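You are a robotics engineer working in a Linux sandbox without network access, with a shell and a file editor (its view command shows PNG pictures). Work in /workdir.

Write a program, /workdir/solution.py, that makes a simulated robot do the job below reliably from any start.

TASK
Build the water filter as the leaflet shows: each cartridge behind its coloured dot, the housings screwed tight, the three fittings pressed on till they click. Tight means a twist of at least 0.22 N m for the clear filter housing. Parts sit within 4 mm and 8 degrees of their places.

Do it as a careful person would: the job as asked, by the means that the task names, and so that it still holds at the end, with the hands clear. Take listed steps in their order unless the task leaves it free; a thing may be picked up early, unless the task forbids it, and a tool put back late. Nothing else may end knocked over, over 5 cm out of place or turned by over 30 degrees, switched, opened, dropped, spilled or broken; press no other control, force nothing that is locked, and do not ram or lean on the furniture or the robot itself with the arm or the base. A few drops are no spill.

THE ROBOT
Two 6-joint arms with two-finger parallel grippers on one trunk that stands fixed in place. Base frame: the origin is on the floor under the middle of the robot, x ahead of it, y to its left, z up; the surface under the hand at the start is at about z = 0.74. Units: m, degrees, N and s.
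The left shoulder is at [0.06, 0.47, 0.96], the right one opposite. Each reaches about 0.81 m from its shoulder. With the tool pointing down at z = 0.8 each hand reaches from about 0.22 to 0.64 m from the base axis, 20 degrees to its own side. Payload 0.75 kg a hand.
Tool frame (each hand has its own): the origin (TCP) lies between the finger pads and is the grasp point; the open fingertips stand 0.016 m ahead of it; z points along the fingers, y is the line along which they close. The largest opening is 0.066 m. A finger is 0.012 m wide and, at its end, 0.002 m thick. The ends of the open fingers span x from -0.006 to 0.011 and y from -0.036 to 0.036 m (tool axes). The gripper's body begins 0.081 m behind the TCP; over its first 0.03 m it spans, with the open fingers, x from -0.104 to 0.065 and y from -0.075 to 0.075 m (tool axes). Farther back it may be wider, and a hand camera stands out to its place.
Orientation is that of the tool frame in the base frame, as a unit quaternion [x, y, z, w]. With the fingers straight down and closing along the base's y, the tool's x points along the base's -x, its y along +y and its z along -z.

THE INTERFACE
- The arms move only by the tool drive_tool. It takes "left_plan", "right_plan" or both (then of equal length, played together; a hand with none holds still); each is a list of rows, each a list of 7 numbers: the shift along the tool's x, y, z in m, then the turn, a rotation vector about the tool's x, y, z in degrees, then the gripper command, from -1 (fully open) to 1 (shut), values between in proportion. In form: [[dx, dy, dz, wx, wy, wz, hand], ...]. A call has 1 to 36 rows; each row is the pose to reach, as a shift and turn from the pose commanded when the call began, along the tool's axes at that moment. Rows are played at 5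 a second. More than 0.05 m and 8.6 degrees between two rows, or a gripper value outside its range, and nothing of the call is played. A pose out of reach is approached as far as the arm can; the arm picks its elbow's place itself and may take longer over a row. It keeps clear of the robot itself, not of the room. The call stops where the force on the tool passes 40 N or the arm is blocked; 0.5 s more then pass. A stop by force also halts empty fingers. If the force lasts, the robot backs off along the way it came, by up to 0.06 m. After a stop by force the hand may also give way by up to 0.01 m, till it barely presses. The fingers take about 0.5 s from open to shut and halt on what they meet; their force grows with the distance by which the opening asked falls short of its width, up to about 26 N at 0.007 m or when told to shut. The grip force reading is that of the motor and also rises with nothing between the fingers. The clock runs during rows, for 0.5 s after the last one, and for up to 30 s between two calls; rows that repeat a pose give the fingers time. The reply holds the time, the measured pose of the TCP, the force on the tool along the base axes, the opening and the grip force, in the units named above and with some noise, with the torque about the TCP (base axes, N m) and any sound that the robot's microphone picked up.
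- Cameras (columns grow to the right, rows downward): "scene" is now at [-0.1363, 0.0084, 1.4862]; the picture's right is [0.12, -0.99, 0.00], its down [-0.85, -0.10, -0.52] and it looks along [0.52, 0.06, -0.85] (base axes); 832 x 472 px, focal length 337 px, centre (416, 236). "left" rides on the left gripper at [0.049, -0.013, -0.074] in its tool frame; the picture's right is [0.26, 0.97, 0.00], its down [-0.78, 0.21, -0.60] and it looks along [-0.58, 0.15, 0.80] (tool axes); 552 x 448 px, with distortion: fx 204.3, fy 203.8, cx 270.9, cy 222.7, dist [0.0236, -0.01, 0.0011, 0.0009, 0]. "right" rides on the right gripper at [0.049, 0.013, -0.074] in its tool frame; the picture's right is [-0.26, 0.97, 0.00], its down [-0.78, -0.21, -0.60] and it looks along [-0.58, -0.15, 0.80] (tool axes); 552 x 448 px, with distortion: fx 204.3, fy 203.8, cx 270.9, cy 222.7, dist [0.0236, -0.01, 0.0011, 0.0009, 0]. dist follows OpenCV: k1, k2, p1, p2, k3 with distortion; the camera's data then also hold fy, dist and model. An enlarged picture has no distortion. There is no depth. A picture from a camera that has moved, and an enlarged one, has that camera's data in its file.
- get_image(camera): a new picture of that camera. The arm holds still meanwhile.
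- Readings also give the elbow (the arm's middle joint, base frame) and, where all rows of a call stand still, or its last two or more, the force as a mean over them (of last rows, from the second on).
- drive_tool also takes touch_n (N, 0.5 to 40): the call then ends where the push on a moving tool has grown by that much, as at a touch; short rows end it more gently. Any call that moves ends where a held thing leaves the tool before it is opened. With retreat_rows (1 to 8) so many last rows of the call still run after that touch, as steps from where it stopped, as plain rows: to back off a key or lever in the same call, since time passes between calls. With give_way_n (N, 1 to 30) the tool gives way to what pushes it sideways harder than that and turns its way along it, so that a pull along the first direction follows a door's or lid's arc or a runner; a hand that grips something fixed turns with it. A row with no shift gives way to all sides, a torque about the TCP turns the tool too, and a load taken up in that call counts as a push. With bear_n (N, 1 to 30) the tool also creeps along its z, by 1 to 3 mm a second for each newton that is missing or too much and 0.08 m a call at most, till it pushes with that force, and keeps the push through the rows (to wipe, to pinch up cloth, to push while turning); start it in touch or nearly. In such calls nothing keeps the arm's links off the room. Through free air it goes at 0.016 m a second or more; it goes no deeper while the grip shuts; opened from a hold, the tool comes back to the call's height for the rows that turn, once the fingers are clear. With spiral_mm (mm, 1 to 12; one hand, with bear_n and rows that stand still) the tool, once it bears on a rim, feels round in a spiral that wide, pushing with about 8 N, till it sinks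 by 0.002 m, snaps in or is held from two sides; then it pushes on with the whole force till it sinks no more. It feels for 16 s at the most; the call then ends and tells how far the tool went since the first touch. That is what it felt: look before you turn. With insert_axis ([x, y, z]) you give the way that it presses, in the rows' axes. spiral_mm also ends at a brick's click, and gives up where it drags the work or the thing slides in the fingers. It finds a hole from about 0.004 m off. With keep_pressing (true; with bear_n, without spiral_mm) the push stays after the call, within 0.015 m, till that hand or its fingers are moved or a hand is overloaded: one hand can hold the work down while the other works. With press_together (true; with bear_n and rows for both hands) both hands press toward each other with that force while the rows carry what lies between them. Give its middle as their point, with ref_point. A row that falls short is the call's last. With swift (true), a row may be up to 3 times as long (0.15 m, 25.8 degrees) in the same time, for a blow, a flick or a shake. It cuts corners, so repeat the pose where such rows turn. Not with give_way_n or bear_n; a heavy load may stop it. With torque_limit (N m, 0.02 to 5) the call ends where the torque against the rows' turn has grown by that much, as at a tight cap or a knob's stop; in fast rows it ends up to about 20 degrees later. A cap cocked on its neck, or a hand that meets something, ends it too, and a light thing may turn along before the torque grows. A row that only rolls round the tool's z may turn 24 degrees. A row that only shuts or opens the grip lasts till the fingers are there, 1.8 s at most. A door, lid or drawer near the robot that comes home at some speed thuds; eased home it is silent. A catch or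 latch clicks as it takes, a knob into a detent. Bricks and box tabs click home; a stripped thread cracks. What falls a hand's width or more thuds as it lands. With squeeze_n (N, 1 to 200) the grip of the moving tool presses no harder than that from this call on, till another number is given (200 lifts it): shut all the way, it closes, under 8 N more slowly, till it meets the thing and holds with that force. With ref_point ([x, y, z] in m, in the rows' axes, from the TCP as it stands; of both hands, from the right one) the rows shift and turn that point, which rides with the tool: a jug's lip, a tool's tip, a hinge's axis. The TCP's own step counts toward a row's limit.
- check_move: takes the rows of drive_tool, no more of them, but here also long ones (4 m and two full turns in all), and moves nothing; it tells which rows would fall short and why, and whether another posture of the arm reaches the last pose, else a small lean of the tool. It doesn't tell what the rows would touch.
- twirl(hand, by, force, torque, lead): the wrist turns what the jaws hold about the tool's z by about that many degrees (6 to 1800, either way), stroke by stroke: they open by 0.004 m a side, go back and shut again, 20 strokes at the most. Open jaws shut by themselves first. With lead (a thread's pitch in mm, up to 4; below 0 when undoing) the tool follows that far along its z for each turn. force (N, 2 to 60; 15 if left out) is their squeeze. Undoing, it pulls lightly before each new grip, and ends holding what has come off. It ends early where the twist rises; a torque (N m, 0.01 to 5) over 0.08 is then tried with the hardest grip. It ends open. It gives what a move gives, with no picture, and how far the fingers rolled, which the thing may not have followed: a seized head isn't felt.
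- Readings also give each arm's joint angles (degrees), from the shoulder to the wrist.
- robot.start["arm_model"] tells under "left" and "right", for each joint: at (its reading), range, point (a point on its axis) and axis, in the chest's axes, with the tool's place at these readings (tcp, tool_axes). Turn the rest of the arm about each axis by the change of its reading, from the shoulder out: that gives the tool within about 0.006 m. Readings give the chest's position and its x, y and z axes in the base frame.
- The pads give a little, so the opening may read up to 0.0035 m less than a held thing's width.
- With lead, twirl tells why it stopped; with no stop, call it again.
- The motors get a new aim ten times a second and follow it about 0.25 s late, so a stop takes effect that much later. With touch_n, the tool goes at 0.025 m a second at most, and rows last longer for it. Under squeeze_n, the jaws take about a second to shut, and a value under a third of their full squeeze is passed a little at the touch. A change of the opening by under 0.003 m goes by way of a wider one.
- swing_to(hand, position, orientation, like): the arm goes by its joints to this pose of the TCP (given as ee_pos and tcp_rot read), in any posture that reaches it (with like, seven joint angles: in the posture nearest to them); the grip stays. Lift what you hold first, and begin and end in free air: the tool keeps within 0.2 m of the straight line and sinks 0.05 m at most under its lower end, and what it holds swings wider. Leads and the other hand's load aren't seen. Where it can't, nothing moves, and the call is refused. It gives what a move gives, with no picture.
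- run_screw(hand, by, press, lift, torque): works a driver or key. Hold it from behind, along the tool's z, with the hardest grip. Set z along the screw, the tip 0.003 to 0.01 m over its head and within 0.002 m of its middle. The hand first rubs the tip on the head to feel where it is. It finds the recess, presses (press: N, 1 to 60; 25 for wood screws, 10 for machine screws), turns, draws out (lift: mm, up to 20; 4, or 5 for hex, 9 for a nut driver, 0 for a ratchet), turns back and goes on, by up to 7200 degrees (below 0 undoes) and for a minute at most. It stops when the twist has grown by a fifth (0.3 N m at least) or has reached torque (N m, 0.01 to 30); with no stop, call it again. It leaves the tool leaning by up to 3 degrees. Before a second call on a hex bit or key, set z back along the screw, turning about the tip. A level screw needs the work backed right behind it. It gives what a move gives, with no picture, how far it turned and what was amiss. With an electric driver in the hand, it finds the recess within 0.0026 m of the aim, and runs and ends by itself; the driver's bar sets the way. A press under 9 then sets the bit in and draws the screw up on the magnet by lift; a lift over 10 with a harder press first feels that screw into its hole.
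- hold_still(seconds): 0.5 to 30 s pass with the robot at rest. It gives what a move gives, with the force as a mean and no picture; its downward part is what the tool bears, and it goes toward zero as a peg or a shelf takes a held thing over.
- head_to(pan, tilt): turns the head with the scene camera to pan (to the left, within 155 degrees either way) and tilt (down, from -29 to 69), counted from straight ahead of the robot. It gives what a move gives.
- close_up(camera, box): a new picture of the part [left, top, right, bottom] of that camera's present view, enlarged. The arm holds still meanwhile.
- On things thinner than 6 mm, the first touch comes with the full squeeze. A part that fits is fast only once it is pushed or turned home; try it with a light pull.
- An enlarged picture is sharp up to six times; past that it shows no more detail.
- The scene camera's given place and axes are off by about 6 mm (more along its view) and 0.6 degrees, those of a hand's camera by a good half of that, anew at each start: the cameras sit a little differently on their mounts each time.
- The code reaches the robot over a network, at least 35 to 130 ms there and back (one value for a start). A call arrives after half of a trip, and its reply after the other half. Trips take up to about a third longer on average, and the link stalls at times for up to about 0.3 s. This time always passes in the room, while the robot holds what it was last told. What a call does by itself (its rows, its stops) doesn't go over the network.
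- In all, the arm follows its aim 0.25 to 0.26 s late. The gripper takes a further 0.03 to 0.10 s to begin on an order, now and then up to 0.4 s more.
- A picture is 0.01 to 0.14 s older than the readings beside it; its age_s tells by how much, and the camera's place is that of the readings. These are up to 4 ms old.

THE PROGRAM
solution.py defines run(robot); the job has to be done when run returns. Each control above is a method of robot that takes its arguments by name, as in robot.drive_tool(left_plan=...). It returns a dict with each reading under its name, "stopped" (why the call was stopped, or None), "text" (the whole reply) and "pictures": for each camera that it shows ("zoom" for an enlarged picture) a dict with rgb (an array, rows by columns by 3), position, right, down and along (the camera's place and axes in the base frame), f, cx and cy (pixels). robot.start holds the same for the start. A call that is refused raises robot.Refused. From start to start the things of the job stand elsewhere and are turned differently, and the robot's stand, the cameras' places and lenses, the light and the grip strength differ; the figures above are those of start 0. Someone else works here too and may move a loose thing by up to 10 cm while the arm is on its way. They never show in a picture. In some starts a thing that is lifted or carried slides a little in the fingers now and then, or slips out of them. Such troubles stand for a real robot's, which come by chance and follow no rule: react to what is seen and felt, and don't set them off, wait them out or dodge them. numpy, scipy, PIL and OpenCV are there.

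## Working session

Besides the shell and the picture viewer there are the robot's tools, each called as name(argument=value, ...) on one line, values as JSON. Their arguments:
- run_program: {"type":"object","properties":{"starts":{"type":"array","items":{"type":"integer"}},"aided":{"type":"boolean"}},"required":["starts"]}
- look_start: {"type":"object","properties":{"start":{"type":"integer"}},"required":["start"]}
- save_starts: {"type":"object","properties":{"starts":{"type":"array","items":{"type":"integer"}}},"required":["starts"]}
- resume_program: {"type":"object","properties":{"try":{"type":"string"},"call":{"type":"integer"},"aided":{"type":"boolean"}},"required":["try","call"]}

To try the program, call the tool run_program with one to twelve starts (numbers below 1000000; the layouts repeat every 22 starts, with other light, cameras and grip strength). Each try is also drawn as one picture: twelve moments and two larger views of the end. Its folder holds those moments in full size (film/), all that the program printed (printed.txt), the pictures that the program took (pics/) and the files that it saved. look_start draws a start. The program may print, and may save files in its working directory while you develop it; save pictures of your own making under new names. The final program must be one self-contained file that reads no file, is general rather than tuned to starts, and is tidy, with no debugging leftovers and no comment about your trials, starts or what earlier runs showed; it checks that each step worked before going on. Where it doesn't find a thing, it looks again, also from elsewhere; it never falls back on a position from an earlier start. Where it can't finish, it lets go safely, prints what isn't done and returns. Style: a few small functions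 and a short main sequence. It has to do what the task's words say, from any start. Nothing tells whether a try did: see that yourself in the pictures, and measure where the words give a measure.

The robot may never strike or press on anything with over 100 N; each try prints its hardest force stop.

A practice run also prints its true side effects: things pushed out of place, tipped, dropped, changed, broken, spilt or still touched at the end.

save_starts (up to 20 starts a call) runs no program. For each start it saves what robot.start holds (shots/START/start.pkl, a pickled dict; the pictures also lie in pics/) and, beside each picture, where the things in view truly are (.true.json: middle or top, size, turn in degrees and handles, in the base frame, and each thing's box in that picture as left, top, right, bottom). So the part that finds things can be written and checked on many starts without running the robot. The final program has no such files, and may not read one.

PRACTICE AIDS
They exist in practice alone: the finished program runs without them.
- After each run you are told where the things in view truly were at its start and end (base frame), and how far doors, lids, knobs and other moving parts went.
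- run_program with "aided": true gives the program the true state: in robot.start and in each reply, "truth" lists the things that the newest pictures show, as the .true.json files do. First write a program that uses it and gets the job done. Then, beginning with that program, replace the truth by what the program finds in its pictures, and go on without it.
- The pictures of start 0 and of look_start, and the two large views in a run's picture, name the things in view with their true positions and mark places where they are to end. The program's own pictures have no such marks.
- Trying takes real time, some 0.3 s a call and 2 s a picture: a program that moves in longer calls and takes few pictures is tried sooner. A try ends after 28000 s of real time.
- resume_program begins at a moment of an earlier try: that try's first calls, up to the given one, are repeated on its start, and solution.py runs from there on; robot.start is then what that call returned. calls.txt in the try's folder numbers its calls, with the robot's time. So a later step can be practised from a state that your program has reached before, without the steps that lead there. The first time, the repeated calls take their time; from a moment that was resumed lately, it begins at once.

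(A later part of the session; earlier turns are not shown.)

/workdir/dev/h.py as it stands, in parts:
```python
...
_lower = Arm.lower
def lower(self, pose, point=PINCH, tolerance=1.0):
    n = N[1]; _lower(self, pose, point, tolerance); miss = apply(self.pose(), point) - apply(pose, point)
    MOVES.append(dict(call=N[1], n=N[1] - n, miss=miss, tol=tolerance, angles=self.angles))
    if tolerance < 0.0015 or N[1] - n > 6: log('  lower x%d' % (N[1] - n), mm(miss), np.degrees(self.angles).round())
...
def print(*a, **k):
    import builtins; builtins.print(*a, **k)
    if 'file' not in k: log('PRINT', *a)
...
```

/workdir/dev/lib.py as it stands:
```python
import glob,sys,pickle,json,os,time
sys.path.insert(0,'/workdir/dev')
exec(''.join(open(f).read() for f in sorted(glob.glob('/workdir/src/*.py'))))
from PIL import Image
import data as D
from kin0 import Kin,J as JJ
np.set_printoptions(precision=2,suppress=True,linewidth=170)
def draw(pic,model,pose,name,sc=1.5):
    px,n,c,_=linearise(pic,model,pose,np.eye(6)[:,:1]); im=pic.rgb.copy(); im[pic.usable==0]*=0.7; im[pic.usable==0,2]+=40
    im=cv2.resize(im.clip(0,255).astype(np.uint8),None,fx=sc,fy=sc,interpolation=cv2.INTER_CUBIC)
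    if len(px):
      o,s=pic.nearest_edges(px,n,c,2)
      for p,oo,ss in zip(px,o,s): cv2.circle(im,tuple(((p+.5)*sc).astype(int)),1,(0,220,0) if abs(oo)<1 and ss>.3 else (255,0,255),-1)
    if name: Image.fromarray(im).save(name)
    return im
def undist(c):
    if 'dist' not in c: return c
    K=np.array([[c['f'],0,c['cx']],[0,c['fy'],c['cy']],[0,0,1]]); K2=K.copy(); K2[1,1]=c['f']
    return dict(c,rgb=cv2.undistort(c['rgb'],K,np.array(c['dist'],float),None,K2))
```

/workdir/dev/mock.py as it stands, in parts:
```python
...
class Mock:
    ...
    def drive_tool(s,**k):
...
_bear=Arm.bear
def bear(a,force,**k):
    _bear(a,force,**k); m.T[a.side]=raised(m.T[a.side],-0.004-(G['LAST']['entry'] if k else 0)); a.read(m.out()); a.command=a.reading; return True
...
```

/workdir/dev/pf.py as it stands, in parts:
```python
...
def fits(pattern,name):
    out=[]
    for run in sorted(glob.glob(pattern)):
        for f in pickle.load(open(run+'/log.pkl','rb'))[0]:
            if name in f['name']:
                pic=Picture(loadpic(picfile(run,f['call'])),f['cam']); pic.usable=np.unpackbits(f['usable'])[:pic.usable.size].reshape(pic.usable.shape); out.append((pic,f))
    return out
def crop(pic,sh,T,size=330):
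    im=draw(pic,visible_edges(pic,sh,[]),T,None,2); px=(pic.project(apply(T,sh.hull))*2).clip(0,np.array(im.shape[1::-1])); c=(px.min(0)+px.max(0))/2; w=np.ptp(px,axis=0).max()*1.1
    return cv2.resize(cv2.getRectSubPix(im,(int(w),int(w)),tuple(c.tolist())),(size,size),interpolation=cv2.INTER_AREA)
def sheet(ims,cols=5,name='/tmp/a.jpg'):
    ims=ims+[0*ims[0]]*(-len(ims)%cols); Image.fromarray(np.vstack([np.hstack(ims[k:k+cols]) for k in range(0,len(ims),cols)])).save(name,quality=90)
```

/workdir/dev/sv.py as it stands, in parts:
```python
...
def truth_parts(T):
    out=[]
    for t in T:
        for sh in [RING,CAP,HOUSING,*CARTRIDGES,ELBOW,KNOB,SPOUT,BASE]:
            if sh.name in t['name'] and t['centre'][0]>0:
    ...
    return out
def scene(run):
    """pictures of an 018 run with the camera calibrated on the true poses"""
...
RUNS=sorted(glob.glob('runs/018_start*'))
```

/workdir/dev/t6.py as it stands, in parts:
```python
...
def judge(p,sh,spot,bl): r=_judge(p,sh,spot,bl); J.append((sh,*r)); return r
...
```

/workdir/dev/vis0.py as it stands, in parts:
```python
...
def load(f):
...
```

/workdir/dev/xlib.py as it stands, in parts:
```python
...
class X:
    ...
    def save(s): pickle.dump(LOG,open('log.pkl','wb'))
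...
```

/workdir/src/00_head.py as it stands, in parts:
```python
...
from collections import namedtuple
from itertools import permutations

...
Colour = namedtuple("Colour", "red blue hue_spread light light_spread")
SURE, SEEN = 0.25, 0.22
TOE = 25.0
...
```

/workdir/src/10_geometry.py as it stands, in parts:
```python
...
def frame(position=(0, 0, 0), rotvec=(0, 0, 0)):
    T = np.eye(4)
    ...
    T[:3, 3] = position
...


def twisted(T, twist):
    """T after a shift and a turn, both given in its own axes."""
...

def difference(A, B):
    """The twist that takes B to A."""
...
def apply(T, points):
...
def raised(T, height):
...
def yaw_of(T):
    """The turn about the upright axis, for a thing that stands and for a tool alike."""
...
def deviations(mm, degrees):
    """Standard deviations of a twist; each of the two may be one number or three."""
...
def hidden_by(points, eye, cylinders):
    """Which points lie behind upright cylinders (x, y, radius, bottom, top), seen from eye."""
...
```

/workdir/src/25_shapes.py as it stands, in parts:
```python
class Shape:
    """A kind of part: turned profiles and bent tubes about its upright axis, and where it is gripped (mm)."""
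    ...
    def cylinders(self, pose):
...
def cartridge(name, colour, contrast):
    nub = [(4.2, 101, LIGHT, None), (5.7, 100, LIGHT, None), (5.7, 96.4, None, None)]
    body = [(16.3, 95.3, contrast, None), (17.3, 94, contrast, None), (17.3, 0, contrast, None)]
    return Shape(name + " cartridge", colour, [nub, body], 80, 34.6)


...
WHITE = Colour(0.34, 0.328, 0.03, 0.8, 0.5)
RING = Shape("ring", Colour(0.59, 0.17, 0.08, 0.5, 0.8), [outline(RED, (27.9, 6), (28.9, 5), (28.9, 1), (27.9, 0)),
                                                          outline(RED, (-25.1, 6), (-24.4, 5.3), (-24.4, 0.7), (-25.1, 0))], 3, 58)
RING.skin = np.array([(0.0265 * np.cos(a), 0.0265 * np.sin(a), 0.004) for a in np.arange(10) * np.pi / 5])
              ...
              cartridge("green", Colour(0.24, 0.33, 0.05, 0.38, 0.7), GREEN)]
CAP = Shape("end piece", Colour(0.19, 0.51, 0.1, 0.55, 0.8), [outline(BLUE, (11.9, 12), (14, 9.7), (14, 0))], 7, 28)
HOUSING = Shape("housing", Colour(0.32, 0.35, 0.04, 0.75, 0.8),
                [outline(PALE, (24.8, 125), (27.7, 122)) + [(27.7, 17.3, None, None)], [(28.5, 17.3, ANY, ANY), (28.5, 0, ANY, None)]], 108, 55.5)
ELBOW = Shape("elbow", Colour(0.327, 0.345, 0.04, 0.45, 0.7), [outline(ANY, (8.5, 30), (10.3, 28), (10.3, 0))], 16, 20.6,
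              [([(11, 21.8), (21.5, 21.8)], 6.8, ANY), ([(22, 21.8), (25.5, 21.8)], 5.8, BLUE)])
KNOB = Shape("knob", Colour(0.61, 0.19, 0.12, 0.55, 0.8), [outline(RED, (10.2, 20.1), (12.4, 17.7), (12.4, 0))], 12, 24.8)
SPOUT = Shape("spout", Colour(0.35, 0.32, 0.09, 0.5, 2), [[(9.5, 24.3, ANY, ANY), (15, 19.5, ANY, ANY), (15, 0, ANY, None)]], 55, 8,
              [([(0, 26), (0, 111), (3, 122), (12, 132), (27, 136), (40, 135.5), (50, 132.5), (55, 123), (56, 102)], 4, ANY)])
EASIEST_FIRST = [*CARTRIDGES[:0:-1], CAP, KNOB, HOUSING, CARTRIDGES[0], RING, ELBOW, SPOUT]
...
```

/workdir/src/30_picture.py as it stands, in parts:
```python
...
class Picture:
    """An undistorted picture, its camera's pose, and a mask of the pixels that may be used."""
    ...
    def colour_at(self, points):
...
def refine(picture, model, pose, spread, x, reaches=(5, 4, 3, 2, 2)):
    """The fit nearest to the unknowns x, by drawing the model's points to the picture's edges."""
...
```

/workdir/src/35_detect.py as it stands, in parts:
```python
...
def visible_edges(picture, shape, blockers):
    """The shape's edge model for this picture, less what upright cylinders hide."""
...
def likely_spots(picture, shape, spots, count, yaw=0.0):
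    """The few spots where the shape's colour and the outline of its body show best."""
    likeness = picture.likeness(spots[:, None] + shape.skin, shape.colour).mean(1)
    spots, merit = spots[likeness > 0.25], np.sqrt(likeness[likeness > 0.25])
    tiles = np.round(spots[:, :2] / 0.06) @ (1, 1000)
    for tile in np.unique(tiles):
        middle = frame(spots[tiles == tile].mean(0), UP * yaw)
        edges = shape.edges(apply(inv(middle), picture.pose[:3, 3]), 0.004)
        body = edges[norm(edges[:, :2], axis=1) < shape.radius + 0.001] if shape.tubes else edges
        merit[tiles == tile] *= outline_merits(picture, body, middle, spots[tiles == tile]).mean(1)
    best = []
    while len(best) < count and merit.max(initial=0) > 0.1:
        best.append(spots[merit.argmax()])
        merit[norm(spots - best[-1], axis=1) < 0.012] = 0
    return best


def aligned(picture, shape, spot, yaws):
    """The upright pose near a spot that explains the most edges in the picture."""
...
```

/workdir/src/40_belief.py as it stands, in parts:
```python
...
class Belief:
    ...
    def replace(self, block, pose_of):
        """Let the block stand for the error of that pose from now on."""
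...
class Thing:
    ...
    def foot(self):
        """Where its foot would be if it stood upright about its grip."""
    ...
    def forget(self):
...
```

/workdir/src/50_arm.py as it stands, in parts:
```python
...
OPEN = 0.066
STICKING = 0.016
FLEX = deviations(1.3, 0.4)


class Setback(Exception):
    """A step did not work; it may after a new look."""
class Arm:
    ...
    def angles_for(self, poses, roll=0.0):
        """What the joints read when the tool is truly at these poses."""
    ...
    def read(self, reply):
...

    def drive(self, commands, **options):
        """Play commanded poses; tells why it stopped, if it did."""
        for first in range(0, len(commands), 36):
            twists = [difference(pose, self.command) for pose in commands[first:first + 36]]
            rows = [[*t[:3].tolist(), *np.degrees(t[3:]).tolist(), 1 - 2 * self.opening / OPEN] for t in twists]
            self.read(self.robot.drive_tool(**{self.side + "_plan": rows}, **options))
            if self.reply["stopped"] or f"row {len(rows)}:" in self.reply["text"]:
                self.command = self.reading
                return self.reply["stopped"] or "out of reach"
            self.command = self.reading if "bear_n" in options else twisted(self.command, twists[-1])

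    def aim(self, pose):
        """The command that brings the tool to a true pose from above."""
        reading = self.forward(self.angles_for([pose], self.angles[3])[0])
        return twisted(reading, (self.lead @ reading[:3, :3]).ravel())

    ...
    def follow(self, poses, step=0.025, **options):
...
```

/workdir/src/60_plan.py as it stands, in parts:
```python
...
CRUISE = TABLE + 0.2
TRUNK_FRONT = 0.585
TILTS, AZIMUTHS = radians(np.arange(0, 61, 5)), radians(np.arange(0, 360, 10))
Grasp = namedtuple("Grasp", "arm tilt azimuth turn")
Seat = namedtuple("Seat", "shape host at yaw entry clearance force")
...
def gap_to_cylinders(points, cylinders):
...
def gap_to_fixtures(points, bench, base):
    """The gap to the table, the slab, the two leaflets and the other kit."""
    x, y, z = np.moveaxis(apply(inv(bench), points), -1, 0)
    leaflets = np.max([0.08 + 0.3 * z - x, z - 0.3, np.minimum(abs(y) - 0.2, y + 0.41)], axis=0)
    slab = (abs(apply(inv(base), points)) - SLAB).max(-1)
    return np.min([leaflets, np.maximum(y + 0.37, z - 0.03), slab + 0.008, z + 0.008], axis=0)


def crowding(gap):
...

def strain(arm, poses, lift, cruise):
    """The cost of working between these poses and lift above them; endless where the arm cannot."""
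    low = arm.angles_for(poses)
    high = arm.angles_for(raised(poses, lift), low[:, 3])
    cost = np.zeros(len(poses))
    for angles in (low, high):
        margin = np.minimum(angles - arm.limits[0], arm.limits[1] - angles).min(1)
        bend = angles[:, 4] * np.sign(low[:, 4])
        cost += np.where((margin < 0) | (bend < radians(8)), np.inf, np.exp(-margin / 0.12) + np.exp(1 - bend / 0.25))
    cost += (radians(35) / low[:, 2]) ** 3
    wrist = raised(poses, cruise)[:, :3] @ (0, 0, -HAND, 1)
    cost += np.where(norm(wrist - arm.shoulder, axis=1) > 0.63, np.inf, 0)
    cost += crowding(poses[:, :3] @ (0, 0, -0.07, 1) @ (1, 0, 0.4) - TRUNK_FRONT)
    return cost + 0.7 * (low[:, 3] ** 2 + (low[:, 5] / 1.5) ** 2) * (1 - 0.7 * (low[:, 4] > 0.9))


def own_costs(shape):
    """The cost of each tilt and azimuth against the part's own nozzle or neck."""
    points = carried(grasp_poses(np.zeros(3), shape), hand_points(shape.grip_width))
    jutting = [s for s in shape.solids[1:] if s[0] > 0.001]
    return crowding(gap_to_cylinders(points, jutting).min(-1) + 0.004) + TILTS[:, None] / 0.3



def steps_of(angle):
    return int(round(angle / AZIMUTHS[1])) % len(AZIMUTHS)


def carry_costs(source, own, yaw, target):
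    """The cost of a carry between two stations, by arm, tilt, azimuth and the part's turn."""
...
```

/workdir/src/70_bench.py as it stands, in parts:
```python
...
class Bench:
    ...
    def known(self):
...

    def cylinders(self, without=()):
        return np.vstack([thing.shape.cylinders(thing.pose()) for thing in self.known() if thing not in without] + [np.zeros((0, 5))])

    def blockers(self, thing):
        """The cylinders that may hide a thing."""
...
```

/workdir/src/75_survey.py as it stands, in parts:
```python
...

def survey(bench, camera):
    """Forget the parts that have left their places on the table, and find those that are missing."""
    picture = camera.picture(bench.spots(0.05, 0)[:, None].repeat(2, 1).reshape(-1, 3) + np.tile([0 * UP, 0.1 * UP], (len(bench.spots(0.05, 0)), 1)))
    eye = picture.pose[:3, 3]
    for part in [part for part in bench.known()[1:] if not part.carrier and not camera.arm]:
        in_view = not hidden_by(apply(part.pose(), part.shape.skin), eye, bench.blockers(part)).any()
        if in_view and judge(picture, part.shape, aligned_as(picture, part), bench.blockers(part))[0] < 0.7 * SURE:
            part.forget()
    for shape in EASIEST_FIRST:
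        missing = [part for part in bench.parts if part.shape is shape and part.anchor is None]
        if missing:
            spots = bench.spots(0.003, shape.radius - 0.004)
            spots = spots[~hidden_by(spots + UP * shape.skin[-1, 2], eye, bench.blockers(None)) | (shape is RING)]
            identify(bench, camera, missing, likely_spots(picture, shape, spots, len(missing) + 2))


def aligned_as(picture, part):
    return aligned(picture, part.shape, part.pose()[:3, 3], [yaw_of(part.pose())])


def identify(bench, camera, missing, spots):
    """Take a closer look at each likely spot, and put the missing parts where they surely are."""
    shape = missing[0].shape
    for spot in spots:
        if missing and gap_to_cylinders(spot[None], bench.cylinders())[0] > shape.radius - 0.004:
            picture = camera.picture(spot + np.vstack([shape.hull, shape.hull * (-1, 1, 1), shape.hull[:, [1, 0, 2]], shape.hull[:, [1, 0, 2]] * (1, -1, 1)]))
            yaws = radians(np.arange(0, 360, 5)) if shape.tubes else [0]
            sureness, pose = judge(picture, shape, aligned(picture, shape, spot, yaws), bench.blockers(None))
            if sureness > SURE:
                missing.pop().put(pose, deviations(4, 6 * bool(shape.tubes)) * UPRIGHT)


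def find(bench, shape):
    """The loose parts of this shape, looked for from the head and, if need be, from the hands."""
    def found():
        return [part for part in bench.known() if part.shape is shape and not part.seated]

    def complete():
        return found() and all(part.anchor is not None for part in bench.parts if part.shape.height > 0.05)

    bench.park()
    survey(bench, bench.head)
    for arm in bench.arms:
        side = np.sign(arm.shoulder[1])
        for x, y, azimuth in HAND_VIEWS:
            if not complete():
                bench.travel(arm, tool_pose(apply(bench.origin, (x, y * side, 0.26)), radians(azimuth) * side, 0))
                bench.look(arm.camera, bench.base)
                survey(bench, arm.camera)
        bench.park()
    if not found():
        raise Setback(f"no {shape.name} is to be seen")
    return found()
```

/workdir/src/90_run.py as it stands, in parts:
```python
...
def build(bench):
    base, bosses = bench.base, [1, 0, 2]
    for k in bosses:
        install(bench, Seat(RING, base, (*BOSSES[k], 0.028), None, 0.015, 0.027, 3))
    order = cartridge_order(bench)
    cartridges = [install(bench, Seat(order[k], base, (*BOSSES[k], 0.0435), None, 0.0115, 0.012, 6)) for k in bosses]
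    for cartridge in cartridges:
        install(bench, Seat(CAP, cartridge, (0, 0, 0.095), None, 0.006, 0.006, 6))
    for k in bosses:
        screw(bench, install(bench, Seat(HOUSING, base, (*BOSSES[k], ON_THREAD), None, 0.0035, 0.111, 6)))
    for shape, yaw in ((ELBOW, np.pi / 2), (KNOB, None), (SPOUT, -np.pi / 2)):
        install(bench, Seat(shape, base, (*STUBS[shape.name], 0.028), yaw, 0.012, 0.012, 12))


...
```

View /tmp/a.jpg

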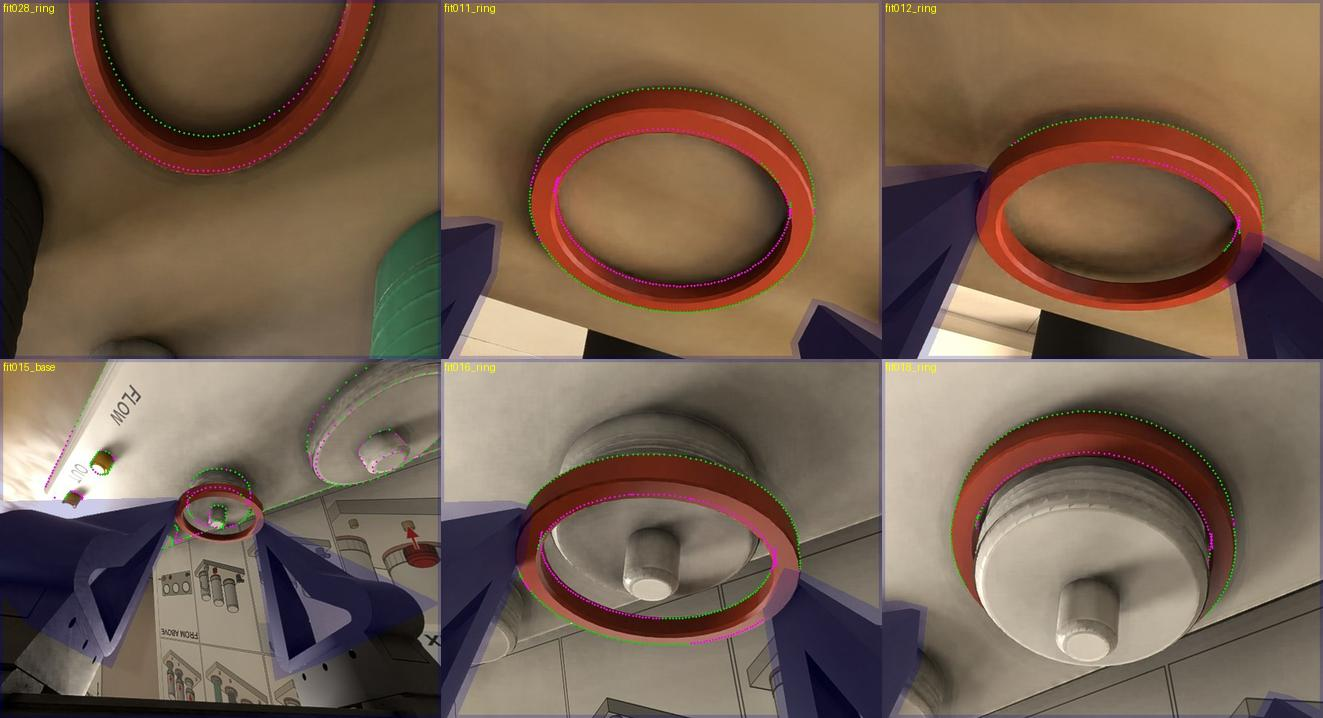

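```bash
cd /workdir; cat dev/pf.py dev/t5.py
```

```text
exec(open('dev/sv.py').read())
def picfile(run,call):
    calls=[int(l.split()[0]) for l in open(run+'/calls.txt') if 'close_up' in l or 'get_image' in l]
    return sorted([f for f in glob.glob(run+'/pics/*.png') if '/000_' not in f],key=lambda f:int(os.path.basename(f).split('_')[0]))[np.searchsorted(calls,call,'right')-1]
def fits(pattern,name):
    out=[]
    for run in sorted(glob.glob(pattern)):
        for f in pickle.load(open(run+'/log.pkl','rb'))[0]:
            if name in f['name']:
                pic=Picture(loadpic(picfile(run,f['call'])),f['cam']); pic.usable=np.unpackbits(f['usable'])[:pic.usable.size].reshape(pic.usable.shape); out.append((pic,f))
    return out
def crop(pic,sh,T,size=330):
    im=draw(pic,visible_edges(pic,sh,[]),T,None,2); px=(pic.project(apply(T,sh.hull))*2).clip(0,np.array(im.shape[1::-1])); c=(px.min(0)+px.max(0))/2; w=np.ptp(px,axis=0).max()*1.1
    return cv2.resize(cv2.getRectSubPix(im,(int(w),int(w)),tuple(c.tolist())),(size,size),interpolation=cv2.INTER_AREA)
def sheet(ims,cols=5,name='/tmp/a.jpg'):
    ims=ims+[0*ims[0]]*(-len(ims)%cols); Image.fromarray(np.vstack([np.hstack(ims[k:k+cols]) for k in range(0,len(ims),cols)])).save(name,quality=90)
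exec(open('dev/pf.py').read())
C0=WHITE
def spout(p):
    R,zs,rt,zt,rad,x1,z1,x2,z2,x3,z3,x4,z4,x5,z5,z0,xe,ze=p
    return Shape('spout',C0,[[(rt,zt,ANY,ANY),(R,zs,ANY,ANY),(R,0,ANY,None)]],40,9,[([(0,zt+2),(0,z0),(x1,z1),(x2,z2),(x3,z3),(x4,z4),(x5,z5),(xe,ze)],rad,ANY)])
def elbow(p):
    R,zs,rt,zn,rn,xe,rc=p
    return Shape('elbow',C0,[[(rt,30,ANY,None),(R,zs,ANY,None),(R,0,ANY,None)]],16,20,[([(11,zn),(xe,zn)],rn,ANY),([(xe,zn),(25.5,zn)],rc,BLUE)])
def ring(p):
    R,r,c,d=p
    return Shape('ring',C0,[[(R-c,6,RED,None),(R,6-c,RED,None),(R,c,RED,None),(R-c,0,RED,None)],[(-r-d,6,RED,None),(-r,6-d,RED,None),(-r,d,RED,None),(-r-d,0,RED,None)]],3,58)
def knob(p):
    R,zs,rt,H=p
    return Shape('knob',C0,[[(rt,H,RED,None),(R,zs,RED,None),(R,0,RED,None)]],3,58)
def cap(p):
    R,zs,rt,H=p
    return Shape('end piece',C0,[[(rt,H,BLUE,None),(R,zs,BLUE,None),(R,0,BLUE,None)]],3,58)
def housing(p):
    R,zs,rt,Rc,zc=p
    return Shape('housing',C0,[[(rt,125,PALE,None),(R,zs,PALE,None),(R,zc,None,None)],[(Rc,zc,ANY,ANY),(Rc,0,ANY,None)]],3,58)
def cart(p):
    R,zs,rt,H,rn,rnt,zn=p
    return Shape('cartridge',C0,[[(rnt,101,ANY,None),(rn,zn,ANY,None),(rn,H+1,None,None)],[(rt,H,ANY,None),(R,zs,ANY,None),(R,0,ANY,None)]],3,58)
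def scene_views(name):
    out=[]
    for run in RUNS:
        P,C,parts=scene(run)
        for sh,T in [x for x in parts if name in x[0].name][:2]:
            k=max(range(2,8),key=lambda k:np.minimum(*(lambda p:(p.min(),(np.array([832,472])-p).min()))(Picture(P[k],C).project(apply(T,sh.hull)))))
            px=Picture(P[k],C).project(apply(T,sh.hull)); a=(px.min(0)-30).clip(0).astype(int); b=(px.max(0)+30).astype(int)
            d=dict(P[k],rgb=P[k]['rgb'][a[1]:b[1],a[0]:b[0]],cx=P[k]['cx']-a[0],cy=P[k]['cy']-a[1])
            out.append([Picture(d,C),T,np.diag(deviations(np.array([1,1,.01]),np.array([.01,.01,1]))),T])
    return out
def merit(sh,views,blur):
    t=0
    for pic,_,_,T in views:
        e=sh.edges(apply(inv(T),pic.pose[:3,3]),0.001); t+=pic.agreement(pic.project(apply(T,e[:,:3]))[None],pic.normals(e,T),e[:,9].astype(int),blur).mean()
    return t/len(views)
def tune(make,p,steps,hand=True):
    p=np.array(p,float); name=make(p).name; views=scene_views(name)
    if hand: views+=[[pic,f['prior'],np.linalg.cholesky(f['spread']@f['spread'].T+np.diag(deviations(1,.3)**2)),f['pose']] for pic,f in fits('runs/019*',name)[1::2]]
    for st in steps:
        sh=make(p); q=[]
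        for v in views: f=fit(v[0],visible_edges(v[0],sh,[]),v[1],v[2]); v[3]=f.pose; q.append(f.quality)
        blur=2 if st>1 else 1.2; best=merit(sh,views,blur)
        for k in range(len(p)):
            for s in (st,-st):
                while True:
                    r=p.copy(); r[k]+=s; m=merit(make(r),views,blur)
                    if m<=best+1e-5: break
                    p,best=r,m
    print(name,p,'merit %.3f q %.2f'%(best,np.mean(q)),flush=True); return make(p),views
if sys.argv[1]=='a':
    sh,v=tune(spout,[14.5,20,9,28,4.2,4,123,14,133,28,136,42,133,52,123,108,56,103],[3,2,1,.5],False)
    sheet([crop(p,sh,T) for p,_,_,T in v[:10]])
    tune(elbow,[10.3,28,8.5,21,6.8,22,5.8],[.8,.4,.2,.2]); tune(ring,[29,24,1,.5],[.4,.2,.2,.1])
else:
    tune(knob,[12.5,17.5,10,20],[.4,.2,.2,.1]); tune(cap,[14,10,12,12],[.4,.2,.2,.1]); tune(housing,[27.7,122,25,28.5,18],[.4,.2,.2]); tune(cart,[17.3,94,16.3,95,5.2,4.2,100],[.4,.2,.2])
```

```bash
cd /workdir; cat > dev/t9.py <<'E'
exec(open('dev/pf.py').read())
V=fits('runs/019*','ring')+fits('runs/020*','ring')
def ring(R,r,c,d): return Shape('ring',WHITE,[[(R-c,6,RED,None),(R,6-c,RED,None),(R,c,RED,None),(R-c,0,RED,None)],[(-r-d,6,RED,None),(-r,6-d,RED,None),(-r,d,RED,None),(-r-d,0,RED,None)]],3,58)
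print(len(V))
for p in [(28.9,24.4,1,.7),(28.9,24.0,1,.7),(28.9,23.8,1,.7),(28.9,23.6,1,.7),(28.9,24,1,.3),(28.9,24,.6,.6),(29,24,1,1),(28.9,23.8,1,1),(28.7,23.8,.6,.6),(28.9,24,.4,.4)]:
    sh=ring(*p); q=[]
    for pic,f in V:
        if 'ring' not in f['name']: continue
        cyl=np.zeros((0,5)); q.append(refine(pic,visible_edges(pic,sh,cyl),f['pose'],f['spread'],np.zeros(6)).quality)
    print(p,np.mean(q).round(3),np.sort(q)[:4])
E
python3 dev/t9.py
```

```text
20
(28.9, 24.4, 1, 0.7) 0.313 [0.19 0.2  0.22 0.25]
(28.9, 24.0, 1, 0.7) 0.404 [0.28 0.33 0.33 0.33]
(28.9, 23.8, 1, 0.7) 0.508 [0.33 0.38 0.4  0.42]
(28.9, 23.6, 1, 0.7) 0.438 [0.24 0.3  0.36 0.38]
(28.9, 24, 1, 0.3) 0.5 [0.34 0.36 0.38 0.38]
(28.9, 24, 0.6, 0.6) 0.553 [0.36 0.44 0.45 0.47]
(29, 24, 1, 1) 0.38 [0.24 0.24 0.27 0.28]
(28.9, 23.8, 1, 1) 0.432 [0.31 0.31 0.33 0.38]
(28.7, 23.8, 0.6, 0.6) 0.544 [0.35 0.41 0.43 0.45]
(28.9, 24, 0.4, 0.4) 0.444 [0.27 0.37 0.38 0.38]
```

```bash
cd /workdir; cat > dev/t9.py <<'E'
src=open('dev/t5.py').read(); exec(src[:src.index('def scene_views')])
def tune(make,p,pattern,steps=(.4,.2,.1)):
    name=make(p).name; V=[v for v in fits(pattern,name) if v[1]['camera']!='scene' and v[1]['q']>.15][-24:]; p=np.array(p,float)
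    def merit(p):
        sh=make(p); return np.mean([refine(pic,visible_edges(pic,sh,[]),f['pose'],f['spread'],np.zeros(6),(3,2,2)).quality for pic,f in V])
    best=first=merit(p)
    for st in steps:
        for k in range(len(p)):
            for s in (st,-st):
                moved=False
                while True:
                    r=p.copy(); r[k]+=s; m=merit(r)
                    if m<=best+1e-3: break
                    p,best,moved=r,m,True
                if moved: break
    print(name,len(V),p,'%.3f -> %.3f'%(first,best),flush=True)
if __name__=='__main__':
  P='runs/0[12][90]*'
  if sys.argv[1]=='a':
    tune(ring,[28.9,24,.6,.6],P,(.1,.05)); tune(knob,[12.4,17.7,10.2,20.1],P); tune(cap,[14,9.7,11.9,12],P); tune(elbow,[10.3,28,8.5,21.8,6.8,21.5,5.8],P)
  else:
    tune(housing,[27.7,122,24.8,28.5,17.3],P); tune(cart,[17.3,94,16.3,95.3,5.7,4.2,100],P); tune(spout,[15,19.5,9.5,24.3,4,3,122,12,132,27,136,40,135.5,50,132.5,111,56,102],P,(1,.4))
E
export OMP_NUM_THREADS=1; (timeout 550 python3 dev/t9.py a > /tmp/a.txt 2>&1 &) ; timeout 550 python3 dev/t9.py b; cat /tmp/a.txt
```

```text
housing 8 [ 27.8 121.8  24.4  28.7  16.9] 0.554 -> 0.576
cartridge 16 [ 17.5  92.8  16.7  94.5   5.7   4.2 100. ] 0.491 -> 0.539
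spout 16 [ 15.   19.5   9.5  24.3   4.    2.  122.   13.  132.   27.  136.   39.  135.5  49.  132.5 112.   56.  102. ] 0.274 -> 0.283
ring 22 [28.95 24.    0.6   0.65] 0.554 -> 0.566
knob 8 [12.6 16.7  9.4 20.1] 0.383 -> 0.485
end piece 8 [14.   9.5 11.5 11.9] 0.604 -> 0.622
elbow 16 [10.5 28.   8.5 21.8  6.8 21.5  5.8] 0.381 -> 0.393
```

```bash
cd /workdir; cat > dev/ed.py <<'E'
def sub(f,a,b):
    f=__import__('glob').glob('/workdir/src/%s*.py'%f)[0] if f.isdigit() else f
    s=open(f).read(); assert s.count(a)==1,(f,a,s.count(a)); open(f,'w').write(s.replace(a,b))
def between(f,a,b,new):
    f=__import__('glob').glob('/workdir/src/%s*.py'%f)[0] if f.isdigit() else f
    s=open(f).read(); i=s.index(a); j=s.index(b,i) if b else len(s); open(f,'w').write(s[:i]+new+s[j:])
E
python3 - <<'E'
exec(open('dev/ed.py').read())
sub('25','(27.9, 6), (28.9, 5), (28.9, 1), (27.9, 0)','(28.35, 6), (28.95, 5.4), (28.95, 0.6), (28.35, 0)')
sub('25','(-25.1, 6), (-24.4, 5.3), (-24.4, 0.7), (-25.1, 0)','(-24.6, 6), (-24, 5.4), (-24, 0.6), (-24.6, 0)')
sub('25','(10.2, 20.1), (12.4, 17.7), (12.4, 0))], 12, 24.8','(9.4, 20.1), (12.6, 16.7), (12.6, 0))], 12, 25')
sub('25','(11.9, 12), (14, 9.7), (14, 0)','(11.5, 12), (14, 9.5), (14, 0)')
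sub('25','(8.5, 30), (10.3, 28), (10.3, 0))], 16, 20.6','(8.5, 30), (10.5, 28), (10.5, 0))], 16, 21')
sub('25','(24.8, 125), (27.7, 122)) + [(27.7, 17.3, None, None)], [(28.5, 17.3, ANY, ANY), (28.5, 0, ANY, None)]','(24.4, 125), (27.8, 121.8)) + [(27.8, 17, None, None)], [(28.7, 17, ANY, ANY), (28.7, 0, ANY, None)]')
sub('25','[(16.3, 95.3, contrast, None), (17.3, 94, contrast, None), (17.3, 0, contrast, None)]','[(16.7, 94.4, contrast, None), (17.5, 92.9, contrast, None), (17.5, 0, contrast, None)]')
sub('25','(5.7, 96.4, None, None)','(5.7, 95.5, None, None)')
sub('25','[(0, 26), (0, 111), (3, 122), (12, 132), (27, 136), (40, 135.5), (50, 132.5)','[(0, 26), (0, 112), (2.5, 122), (12.5, 132), (27, 136), (39.5, 135.5), (49.5, 132.5)')
sub('00','SURE, SEEN = 0.25, 0.22','SURE, SEEN = 0.22, 0.18')
sub('90','(0, 0, 0.095)','(0, 0, 0.0943)')
sub('90','''        survey(bench, bench.head)
        for arm''','''        for arm''')
between('50','    def drive(','    def aim(','''    def drive(self, commands, **options):
        """Play commanded poses; tells why it stopped, if it did."""
        for first in range(0, len(commands), 36):
            twists = [difference(pose, self.command) for pose in commands[first:first + 36]]
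            rows = [[*t[:3].tolist(), *np.degrees(t[3:]).tolist(), 1 - 2 * self.opening / OPEN] for t in twists]
            self.read(self.robot.drive_tool(**{self.side + "_plan": rows}, **options))
            if self.reply["stopped"] or "bear_n" in options:
                self.command = self.reading
                return self.reply["stopped"]
            if "out of reach" in self.reply["text"]:
                self.command = self.aim(self.pose())
                return None
            self.command = twisted(self.command, twists[-1])

''')
between('50','    def lower(','    def bear(','''    def lower(self, pose, point=PINCH, tolerance=0.015):
        """Come down on a pose, where the joints' friction acts alike each time, till the point is over its place."""
        for attempt in range(7):
            rise = max(STICKING + 0.008 - (self.pose() - pose)[2, 3] * 2.5, 0)
            if self.follow([raised(pose, rise), pose] if rise > 0.003 else [pose], 0.012):
                raise Setback("the hand met something on its way down")
            self.lead = (self.lead + (self.lag() - self.lead) * (0.5 if attempt else 0.8)).clip(-MOST_LEAD, MOST_LEAD)
            miss = norm((apply(self.pose(), point) - apply(pose, point)) * (1, 1, 0.3))
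            if miss < tolerance * (1 + 0.1 * attempt):
                return
        if miss > tolerance + 0.004:
            raise Setback("the hand does not get where it should")

''')
sub('50','STICKING = 0.016\n','STICKING = 0.016\nMOST_LEAD = np.array([[0.025], [0.1]])\n')
between('60','def strain(','def own_costs','''def strain(arm, poses, lift, cruise):
    """The cost of working between these poses and lift above them, and of getting there; endless where the arm cannot."""
    low = angles = arm.angles_for(poses)
    cost = (radians(35) / low[:, 2]) ** 3 + (low[:, 2] / radians(130)) ** 8
    for height in sorted([0, lift, cruise / 2, cruise]):
        angles = arm.angles_for(raised(poses, height), angles[:, 3])
        margin = np.minimum(angles - arm.limits[0], arm.limits[1] - angles) + np.eye(6)[2] * (height > lift)
        margin, bend = margin.min(1), angles[:, 4] * np.sign(low[:, 4])
        cost += np.where((margin < 0) | (bend < radians(10)), np.inf, np.exp(-margin / 0.12) + np.exp(1 - bend / 0.25)) / 2
    wrist = raised(poses, cruise)[:, :3] @ (0, 0, -HAND, 1)
    cost += np.where(norm(wrist - arm.shoulder, axis=1) > 0.63, np.inf, 0)
    cost += crowding(poses[:, :3] @ (0, 0, -0.07, 1) @ (1, 0, 0.4) - TRUNK_FRONT)
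    return cost + 0.7 * (low[:, 3] ** 2 + (low[:, 5] / 1.5) ** 2) * (1 - 0.7 * (low[:, 4] > 0.9))


''')
sub('60','''/ 0.3



def steps_of''','''/ 0.3


def steps_of''')
between('75','def survey(','def find(','''def survey(bench, camera):
    """Check the loose parts' places on the table, and look for those that are missing, in this kit's area first."""
    table = bench.spots(0.05, 0)
    picture = camera.picture(np.vstack([table, table + 0.1 * UP]))
    eye = picture.pose[:3, 3]
    for part in [part for part in bench.known()[1:] if not part.carrier and not camera.arm]:
        if not hidden_by(apply(part.pose(), part.shape.skin), eye, bench.blockers(part)).any():
            pose = aligned(picture, part.shape, part.foot(), [yaw_of(part.pose())])
            if judge(picture, part.shape, pose, bench.blockers(part))[0] < 0.75 * SURE:
                part.forget()
    for foreign in (False, True):
        for shape in EASIEST_FIRST:
            missing = [part for part in bench.parts if part.shape is shape and part.anchor is None]
            if missing:
                spots = bench.spots(0.003, shape.radius - 0.004)
                spots = spots[(apply(inv(bench.origin), spots)[:, 1] < OTHER_KIT + 0.015) == foreign]
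                spots = spots[~hidden_by(spots + shape.skin[-1, 2] * UP, eye, bench.blockers(None)) | (shape is RING)]
                for spot in likely_spots(picture, shape, spots, len(missing) + 3):
                    if missing and identify(bench, camera, picture, missing[-1], spot, SURE * (1 + 0.35 * foreign)):
                        missing.pop()


def identify(bench, camera, overview, part, spot, least):
    """Put the part at about this spot if the overview, and then a closer look, surely show it there."""
    shape = part.shape
    if gap_to_cylinders(spot[None], bench.cylinders())[0] < shape.radius - 0.004:
        return False
    yaws = radians(np.arange(0, 360, 5)) if shape.tubes else [0]
    sureness, pose = judge(overview, shape, aligned(overview, shape, spot, yaws), bench.blockers(None))
    if sureness > 0.75 * least:
        picture = camera.picture(np.vstack([apply(frame(spot, UP * yaw), shape.hull) for yaw in yaws]))
        sureness, pose = judge(picture, shape, aligned(picture, shape, pose[:3, 3], yaws), bench.blockers(None))
    if sureness > least:
        part.put(pose, deviations(4, 6 * bool(shape.tubes)) * UPRIGHT)
    return sureness > least


''')
sub('60','TRUNK_FRONT = 0.585\n','TRUNK_FRONT = 0.585\nOTHER_KIT = -0.37\n')
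sub('60','np.maximum(y + 0.37, z - 0.03)','np.maximum(y - OTHER_KIT, z - 0.03)')
sub('35','''    likeness = picture.likeness(spots[:, None] + shape.skin''','''    if not len(spots):
        return []
    likeness = picture.likeness(spots[:, None] + shape.skin''')
E
python3 dev/t6.py
```

```text
22 6.4s 16 15 [] missing []
23 10.2s 19 15 [] missing []
24 13.9s 16 14 [('end piece', 6.0, 0.0)] missing ['housing']
25 16.4s 15 14 [] missing ['end piece']
26 15.6s 16 15 [] missing []
27 15.7s 14 13 [] missing ['ring', 'end piece']
28 11.6s 16 15 [] missing []
29 6.0s 16 15 [] missing []
30 4.4s 16 15 [] missing []
31 4.6s 16 15 [] missing []
32 5.4s 16 15 [] missing []
39 7.5s 15 14 [] missing ['end piece']
[1662.9, 874.6, 1422.5, 1674.5, 1422.5, 1662.9, 1422.5, 1662.9]
 green cartridge [0.38 0.44 0.5  0.5  0.53] med 0.57 false [0 0 0 0]
 black cartridge [0.56 0.56 0.58 0.59 0.62] med 0.62 false [0 0 0 0]
       end piece [0.   0.14 0.3  0.3  0.37] med 0.46 false [0. 0. 0. 0.]
            knob [0.28 0.32 0.34 0.35 0.37] med 0.38 false [0 0 0 0]
         housing [0.27 0.3  0.3  0.34 0.39] med 0.48 false [0.1 0.  0.  0. ]
 white cartridge [0.39 0.42 0.48 0.49 0.51] med 0.54 false [0 0 0 0]
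            ring [0.   0.51 0.53 0.6  0.62] med 0.66 false [0 0 0 0]
           elbow [0.33 0.36 0.38 0.38 0.4 ] med 0.43 false [0 0 0 0]
           spout [0.26 0.28 0.32 0.32 0.33] med 0.34 false [0.19 0.   0.   0.  ]
```

```bash
cd /workdir; cat > dev/t8.py <<'E'
exec(open('dev/pf.py').read())
ims=[]
for run in RUNS:
    P,C,parts=scene(run); B=[T for s,T in parts if s is BASE][0]; W=Picture(P[1],C); W.white=W.colour_at(apply(B,BASE.skin))
    for sh,T in parts:
        if sh is BASE: continue
        cyl=np.vstack([s.cylinders(U) for s,U in parts if U is not T and s is not RING])
        if hidden_by(apply(T,sh.skin),C[:3,3],cyl).any(): continue
        A=aligned(W,sh,T[:3,3],[yaw_of(T)]); q,U=judge(W,sh,A,cyl)
        if q<.27 or (run[-2:]=='24' and sh is HOUSING): print(run[-2:],sh.name,'%.2f'%q,(A-T)[:2,3]*1000,(U-T)[:2,3]*1000); ims.append(crop(W,sh,U,250))
sheet(ims,5)
E
python3 dev/t8.py
```

```text
24 end piece 0.13 [-2. -1.] [-1.89 -1.03]
24 housing 0.39 [0. 0.] [ 0.66 -0.2 ]
24 housing 0.51 [0. 0.] [ 0.93 -0.51]
24 housing 0.27 [1. 0.] [ 0.8  -0.05]
25 end piece 0.25 [ 1. -1.] [ 0.72 -0.91]
25 end piece 0.26 [ 1. -1.] [ 0.58 -0.63]
25 knob 0.26 [ 1. -1.] [ 1.07 -1.13]
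32 spout 0.24 [-1.  0.] [-0.33 -0.31]
```

View /tmp/a.jpg

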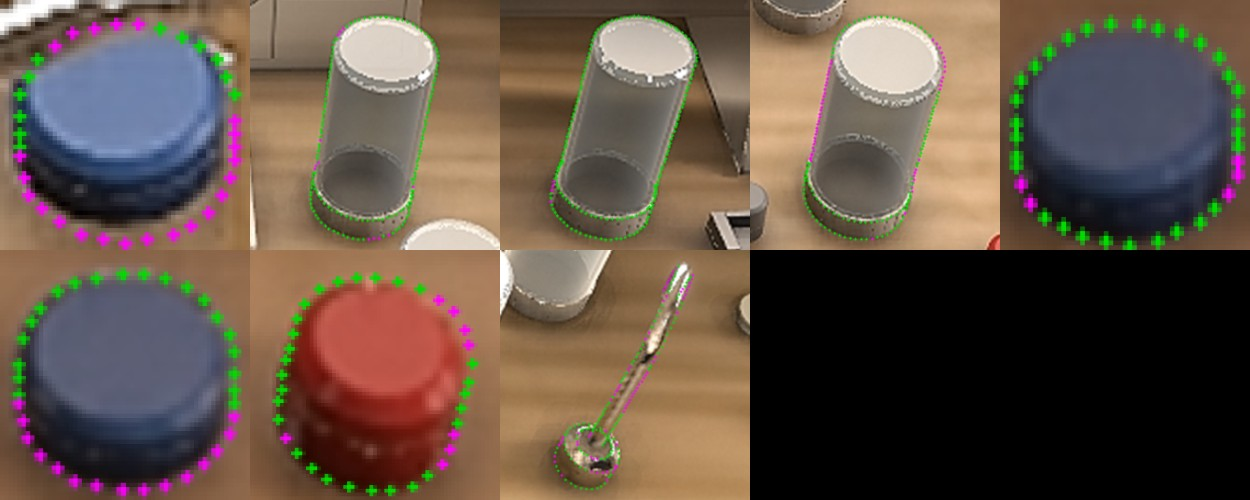

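```bash
cd /workdir; sed 's/^for run in RUNS:/for run in RUNS[2:3]:/' dev/t6.py > /tmp/t.py; cat >> /tmp/t.py <<'E'
for s,q,T in J:
    if s is HOUSING or s is CAP: print(s.name,'%.2f'%q,T[:2,3]*1000)
for s,T in parts:
    if s is HOUSING or s is CAP: print(s.name,T[:2,3]*1000, apply(inv(B),T[:3,3])*1000)
Image.fromarray(P[1]['rgb']).save('/tmp/a.jpg')
E
python3 /tmp/t.py | grep -v med
```

```text
24 4.7s 16 14 [('end piece', 6.0, 0.0)] missing ['housing']
[1742.2, 820.7, 1322.9, 1631.9, 1322.9, 1631.9, 1322.9, 1631.9]
end piece 0.47 [566.5  289.93]
end piece 0.50 [566.07 289.71]
end piece 0.40 [515.76 196.14]
end piece 0.41 [515.37 195.92]
end piece 0.14 [428.12  -8.62]
end piece 0.34 [436.46  -8.13]
end piece 0.36 [436.47  -8.32]
housing 0.51 [ 612.93 -305.51]
housing 0.37 [ 613.03 -305.91]
housing 0.39 [ 524.73 -165.2 ]
housing 0.25 [ 524.92 -165.4 ]
housing 0.27 [ 382.8  -181.05]
housing 0.22 [ 383.05 -181.12]
housing 0.00 [ 675.99 -331.07]
housing 0.00 [ 685.02 -334.87]
housing 0.10 [ 577.3  -391.09]
housing 0.06 [ 567.97 -388.13]
end piece [515. 196.] [-14. 171.   0.]
end piece [566. 290.] [ 37. 265.   0.]
end piece [430.  -8.] [-99. -33.   0.]
housing [ 524. -165.] [  -5. -190.    0.]
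housing [ 612. -305.] [  83. -330.    0.]
housing [ 382. -181.] [-147. -206.    0.]
```

View /tmp/a.jpg

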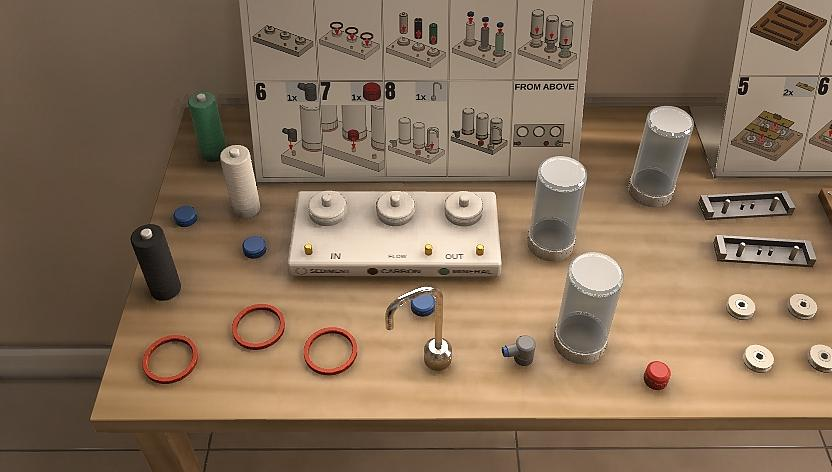

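```bash
cd /workdir; python3 - <<'E'
exec(open('dev/ed.py').read())
between('35','def judge(','','''def judge(picture, shape, pose, blockers):
    """How sure it is that the shape stands about there, and its best pose."""
    spread = np.diag(deviations(np.array([2, 2, 1]), np.array([0.7, 0.7, 4])))
    found = refine(picture, visible_edges(picture, shape, blockers), pose, spread, np.zeros(6), (4, 3, 2.5))
    skin = apply(found.pose, shape.skin)
    seen = ~hidden_by(skin, picture.pose[:3, 3], blockers)
    likeness = picture.likeness(skin[None], shape.colour)[0] @ seen / max(seen.sum(), 0.6 * len(skin))
    return found.quality * np.sqrt(likeness), frame((*found.pose[:2, 3], TABLE), UP * yaw_of(found.pose))


''')
E
python3 dev/t6.py
```

```text
22 4.3s 16 15 [] missing []
23 5.6s 17 15 [('spout', 586.0, 117.0)] missing []
24 4.4s 16 15 [] missing []
25 4.2s 15 14 [] missing ['end piece']
26 4.2s 16 15 [] missing []
27 4.3s 14 13 [] missing ['ring', 'end piece']
28 4.2s 16 15 [] missing []
29 4.3s 16 15 [] missing []
30 4.6s 16 15 [] missing []
31 4.6s 16 15 [] missing []
32 8.3s 16 15 [] missing []
39 4.2s 15 14 [] missing ['end piece']
[1662.9, 874.6, 1422.5, 1674.5, 1422.5, 1662.9, 1422.5, 1662.9]
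 green cartridge [0.47 0.52 0.53 0.55 0.59] med 0.63 false [0 0 0 0]
 black cartridge [0.59 0.6  0.61 0.61 0.64] med 0.65 false [0 0 0 0]
       end piece [0.   0.33 0.34 0.36 0.43] med 0.51 false [0. 0. 0. 0.]
            knob [0.33 0.37 0.37 0.38 0.41] med 0.42 false [0 0 0 0]
         housing [0.31 0.33 0.33 0.38 0.42] med 0.54 false [0 0 0 0]
 white cartridge [0.42 0.49 0.5  0.51 0.56] med 0.57 false [0 0 0 0]
            ring [0.   0.55 0.56 0.63 0.66] med 0.70 false [0 0 0 0]
           elbow [0.35 0.37 0.42 0.42 0.42] med 0.47 false [0 0 0 0]
           spout [0.   0.31 0.36 0.38 0.38] med 0.39 false [0.24 0.   0.   0.  ]
```

```bash
cd /workdir; python3 - <<'E'
exec(open('dev/ed.py').read())
between('75','    for foreign in (False, True):','def find(','''    for foreign, shape in product((False, True), EASIEST_FIRST):
        if bench.missing(shape):
            spots = bench.spots(0.003, shape.radius - 0.004)
            spots = spots[(apply(inv(bench.origin), spots)[:, 1] < OTHER_KIT + 0.015) == foreign]
            spots = spots[~hidden_by(spots + shape.skin[-1, 2] * UP, eye, bench.blockers(None)) | (shape is RING)]
            identify(bench, camera, picture, shape, spots, SURE * (1 + 0.2 * foreign))


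def identify(bench, camera, overview, shape, spots, least):
    """Put missing parts of this shape at the spots where the overview, and then a closer look, surely show them."""
    yaws = radians(np.arange(0, 360, 5)) if shape.tubes else [0]

    def judged(picture, spot):
        return judge(picture, shape, aligned(picture, shape, spot, yaws), bench.blockers(None))

    hints = [judged(overview, spot) for spot in likely_spots(overview, shape, spots, len(bench.missing(shape)) + 3)]
    for sureness, pose in sorted(hints, key=lambda hint: -hint[0]):
        spot = pose[:3, 3]
        if bench.missing(shape) and sureness > 0.7 * least and gap_to_cylinders(spot, bench.cylinders()) > shape.radius - 0.005:
            sureness, pose = judged(camera.picture(np.vstack([apply(frame(spot, UP * yaw), shape.hull) for yaw in yaws])), spot)
            if sureness > least:
                bench.missing(shape)[0].put(pose, deviations(4, 6 * bool(shape.tubes)) * UPRIGHT)


''')
sub('70','''    def cylinders(self, without=()):''','''    def missing(self, shape):
        return [part for part in self.parts if part.shape is shape and part.anchor is None]

    def cylinders(self, without=()):''')
sub('00','import permutations','import permutations, product')
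sub('00','SURE, SEEN = 0.22, 0.18','SURE, SEEN = 0.26, 0.18')
E
python3 dev/t6.py; python3 - <<'E'
exec(open('dev/sv.py').read())
A=[]
for st in range(20):
    T=json.load(open(f'shots/{st}/pics/000_scene.true.json'))['things']; parts=truth_parts(T); B=[T for s,T in parts if s is BASE]
    if B: A+=[apply(inv(B[0]),T[:3,3])[:2] for s,T in parts]
A=np.array(A); print(A.min(0),A.max(0))
E
```

```text
22 6.3s 16 15 [] missing []
23 6.4s 16 15 [] missing []
24 6.4s 16 15 [('end piece', 6.0, 0.0)] missing []
25 6.6s 15 14 [] missing ['end piece']
26 6.5s 16 15 [] missing []
27 6.5s 14 13 [] missing ['ring', 'end piece']
28 6.5s 16 15 [] missing []
29 6.6s 16 15 [] missing []
30 6.5s 16 15 [] missing []
31 7.1s 16 15 [] missing []
32 7.7s 16 15 [] missing []
39 7.2s 15 14 [] missing ['end piece']
[1662.9, 874.6, 1422.5, 1674.5, 1422.5, 1662.9, 1422.5, 1662.9]
 green cartridge [0.47 0.52 0.53 0.55 0.59] med 0.63 false [0.4  0.38 0.35 0.34]
 black cartridge [0.59 0.6  0.61 0.61 0.64] med 0.65 false [0.47 0.38 0.36 0.35]
       end piece [0.   0.17 0.34 0.36 0.43] med 0.51 false [0.19 0.17 0.16 0.16]
            knob [0.33 0.37 0.37 0.38 0.41] med 0.42 false [0.3  0.29 0.27 0.25]
         housing [0.31 0.33 0.33 0.38 0.39] med 0.52 false [0.38 0.36 0.36 0.35]
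 white cartridge [0.42 0.49 0.5  0.51 0.56] med 0.57 false [0.45 0.42 0.41 0.4 ]
            ring [0.   0.55 0.56 0.63 0.66] med 0.70 false [0 0 0 0]
           elbow [0.35 0.37 0.42 0.42 0.42] med 0.47 false [0.31 0.28 0.26 0.25]
           spout [0.31 0.36 0.36 0.38 0.38] med 0.39 false [0.32 0.31 0.3  0.29]
[-0.24 -0.33] [0.18 0.32]
```

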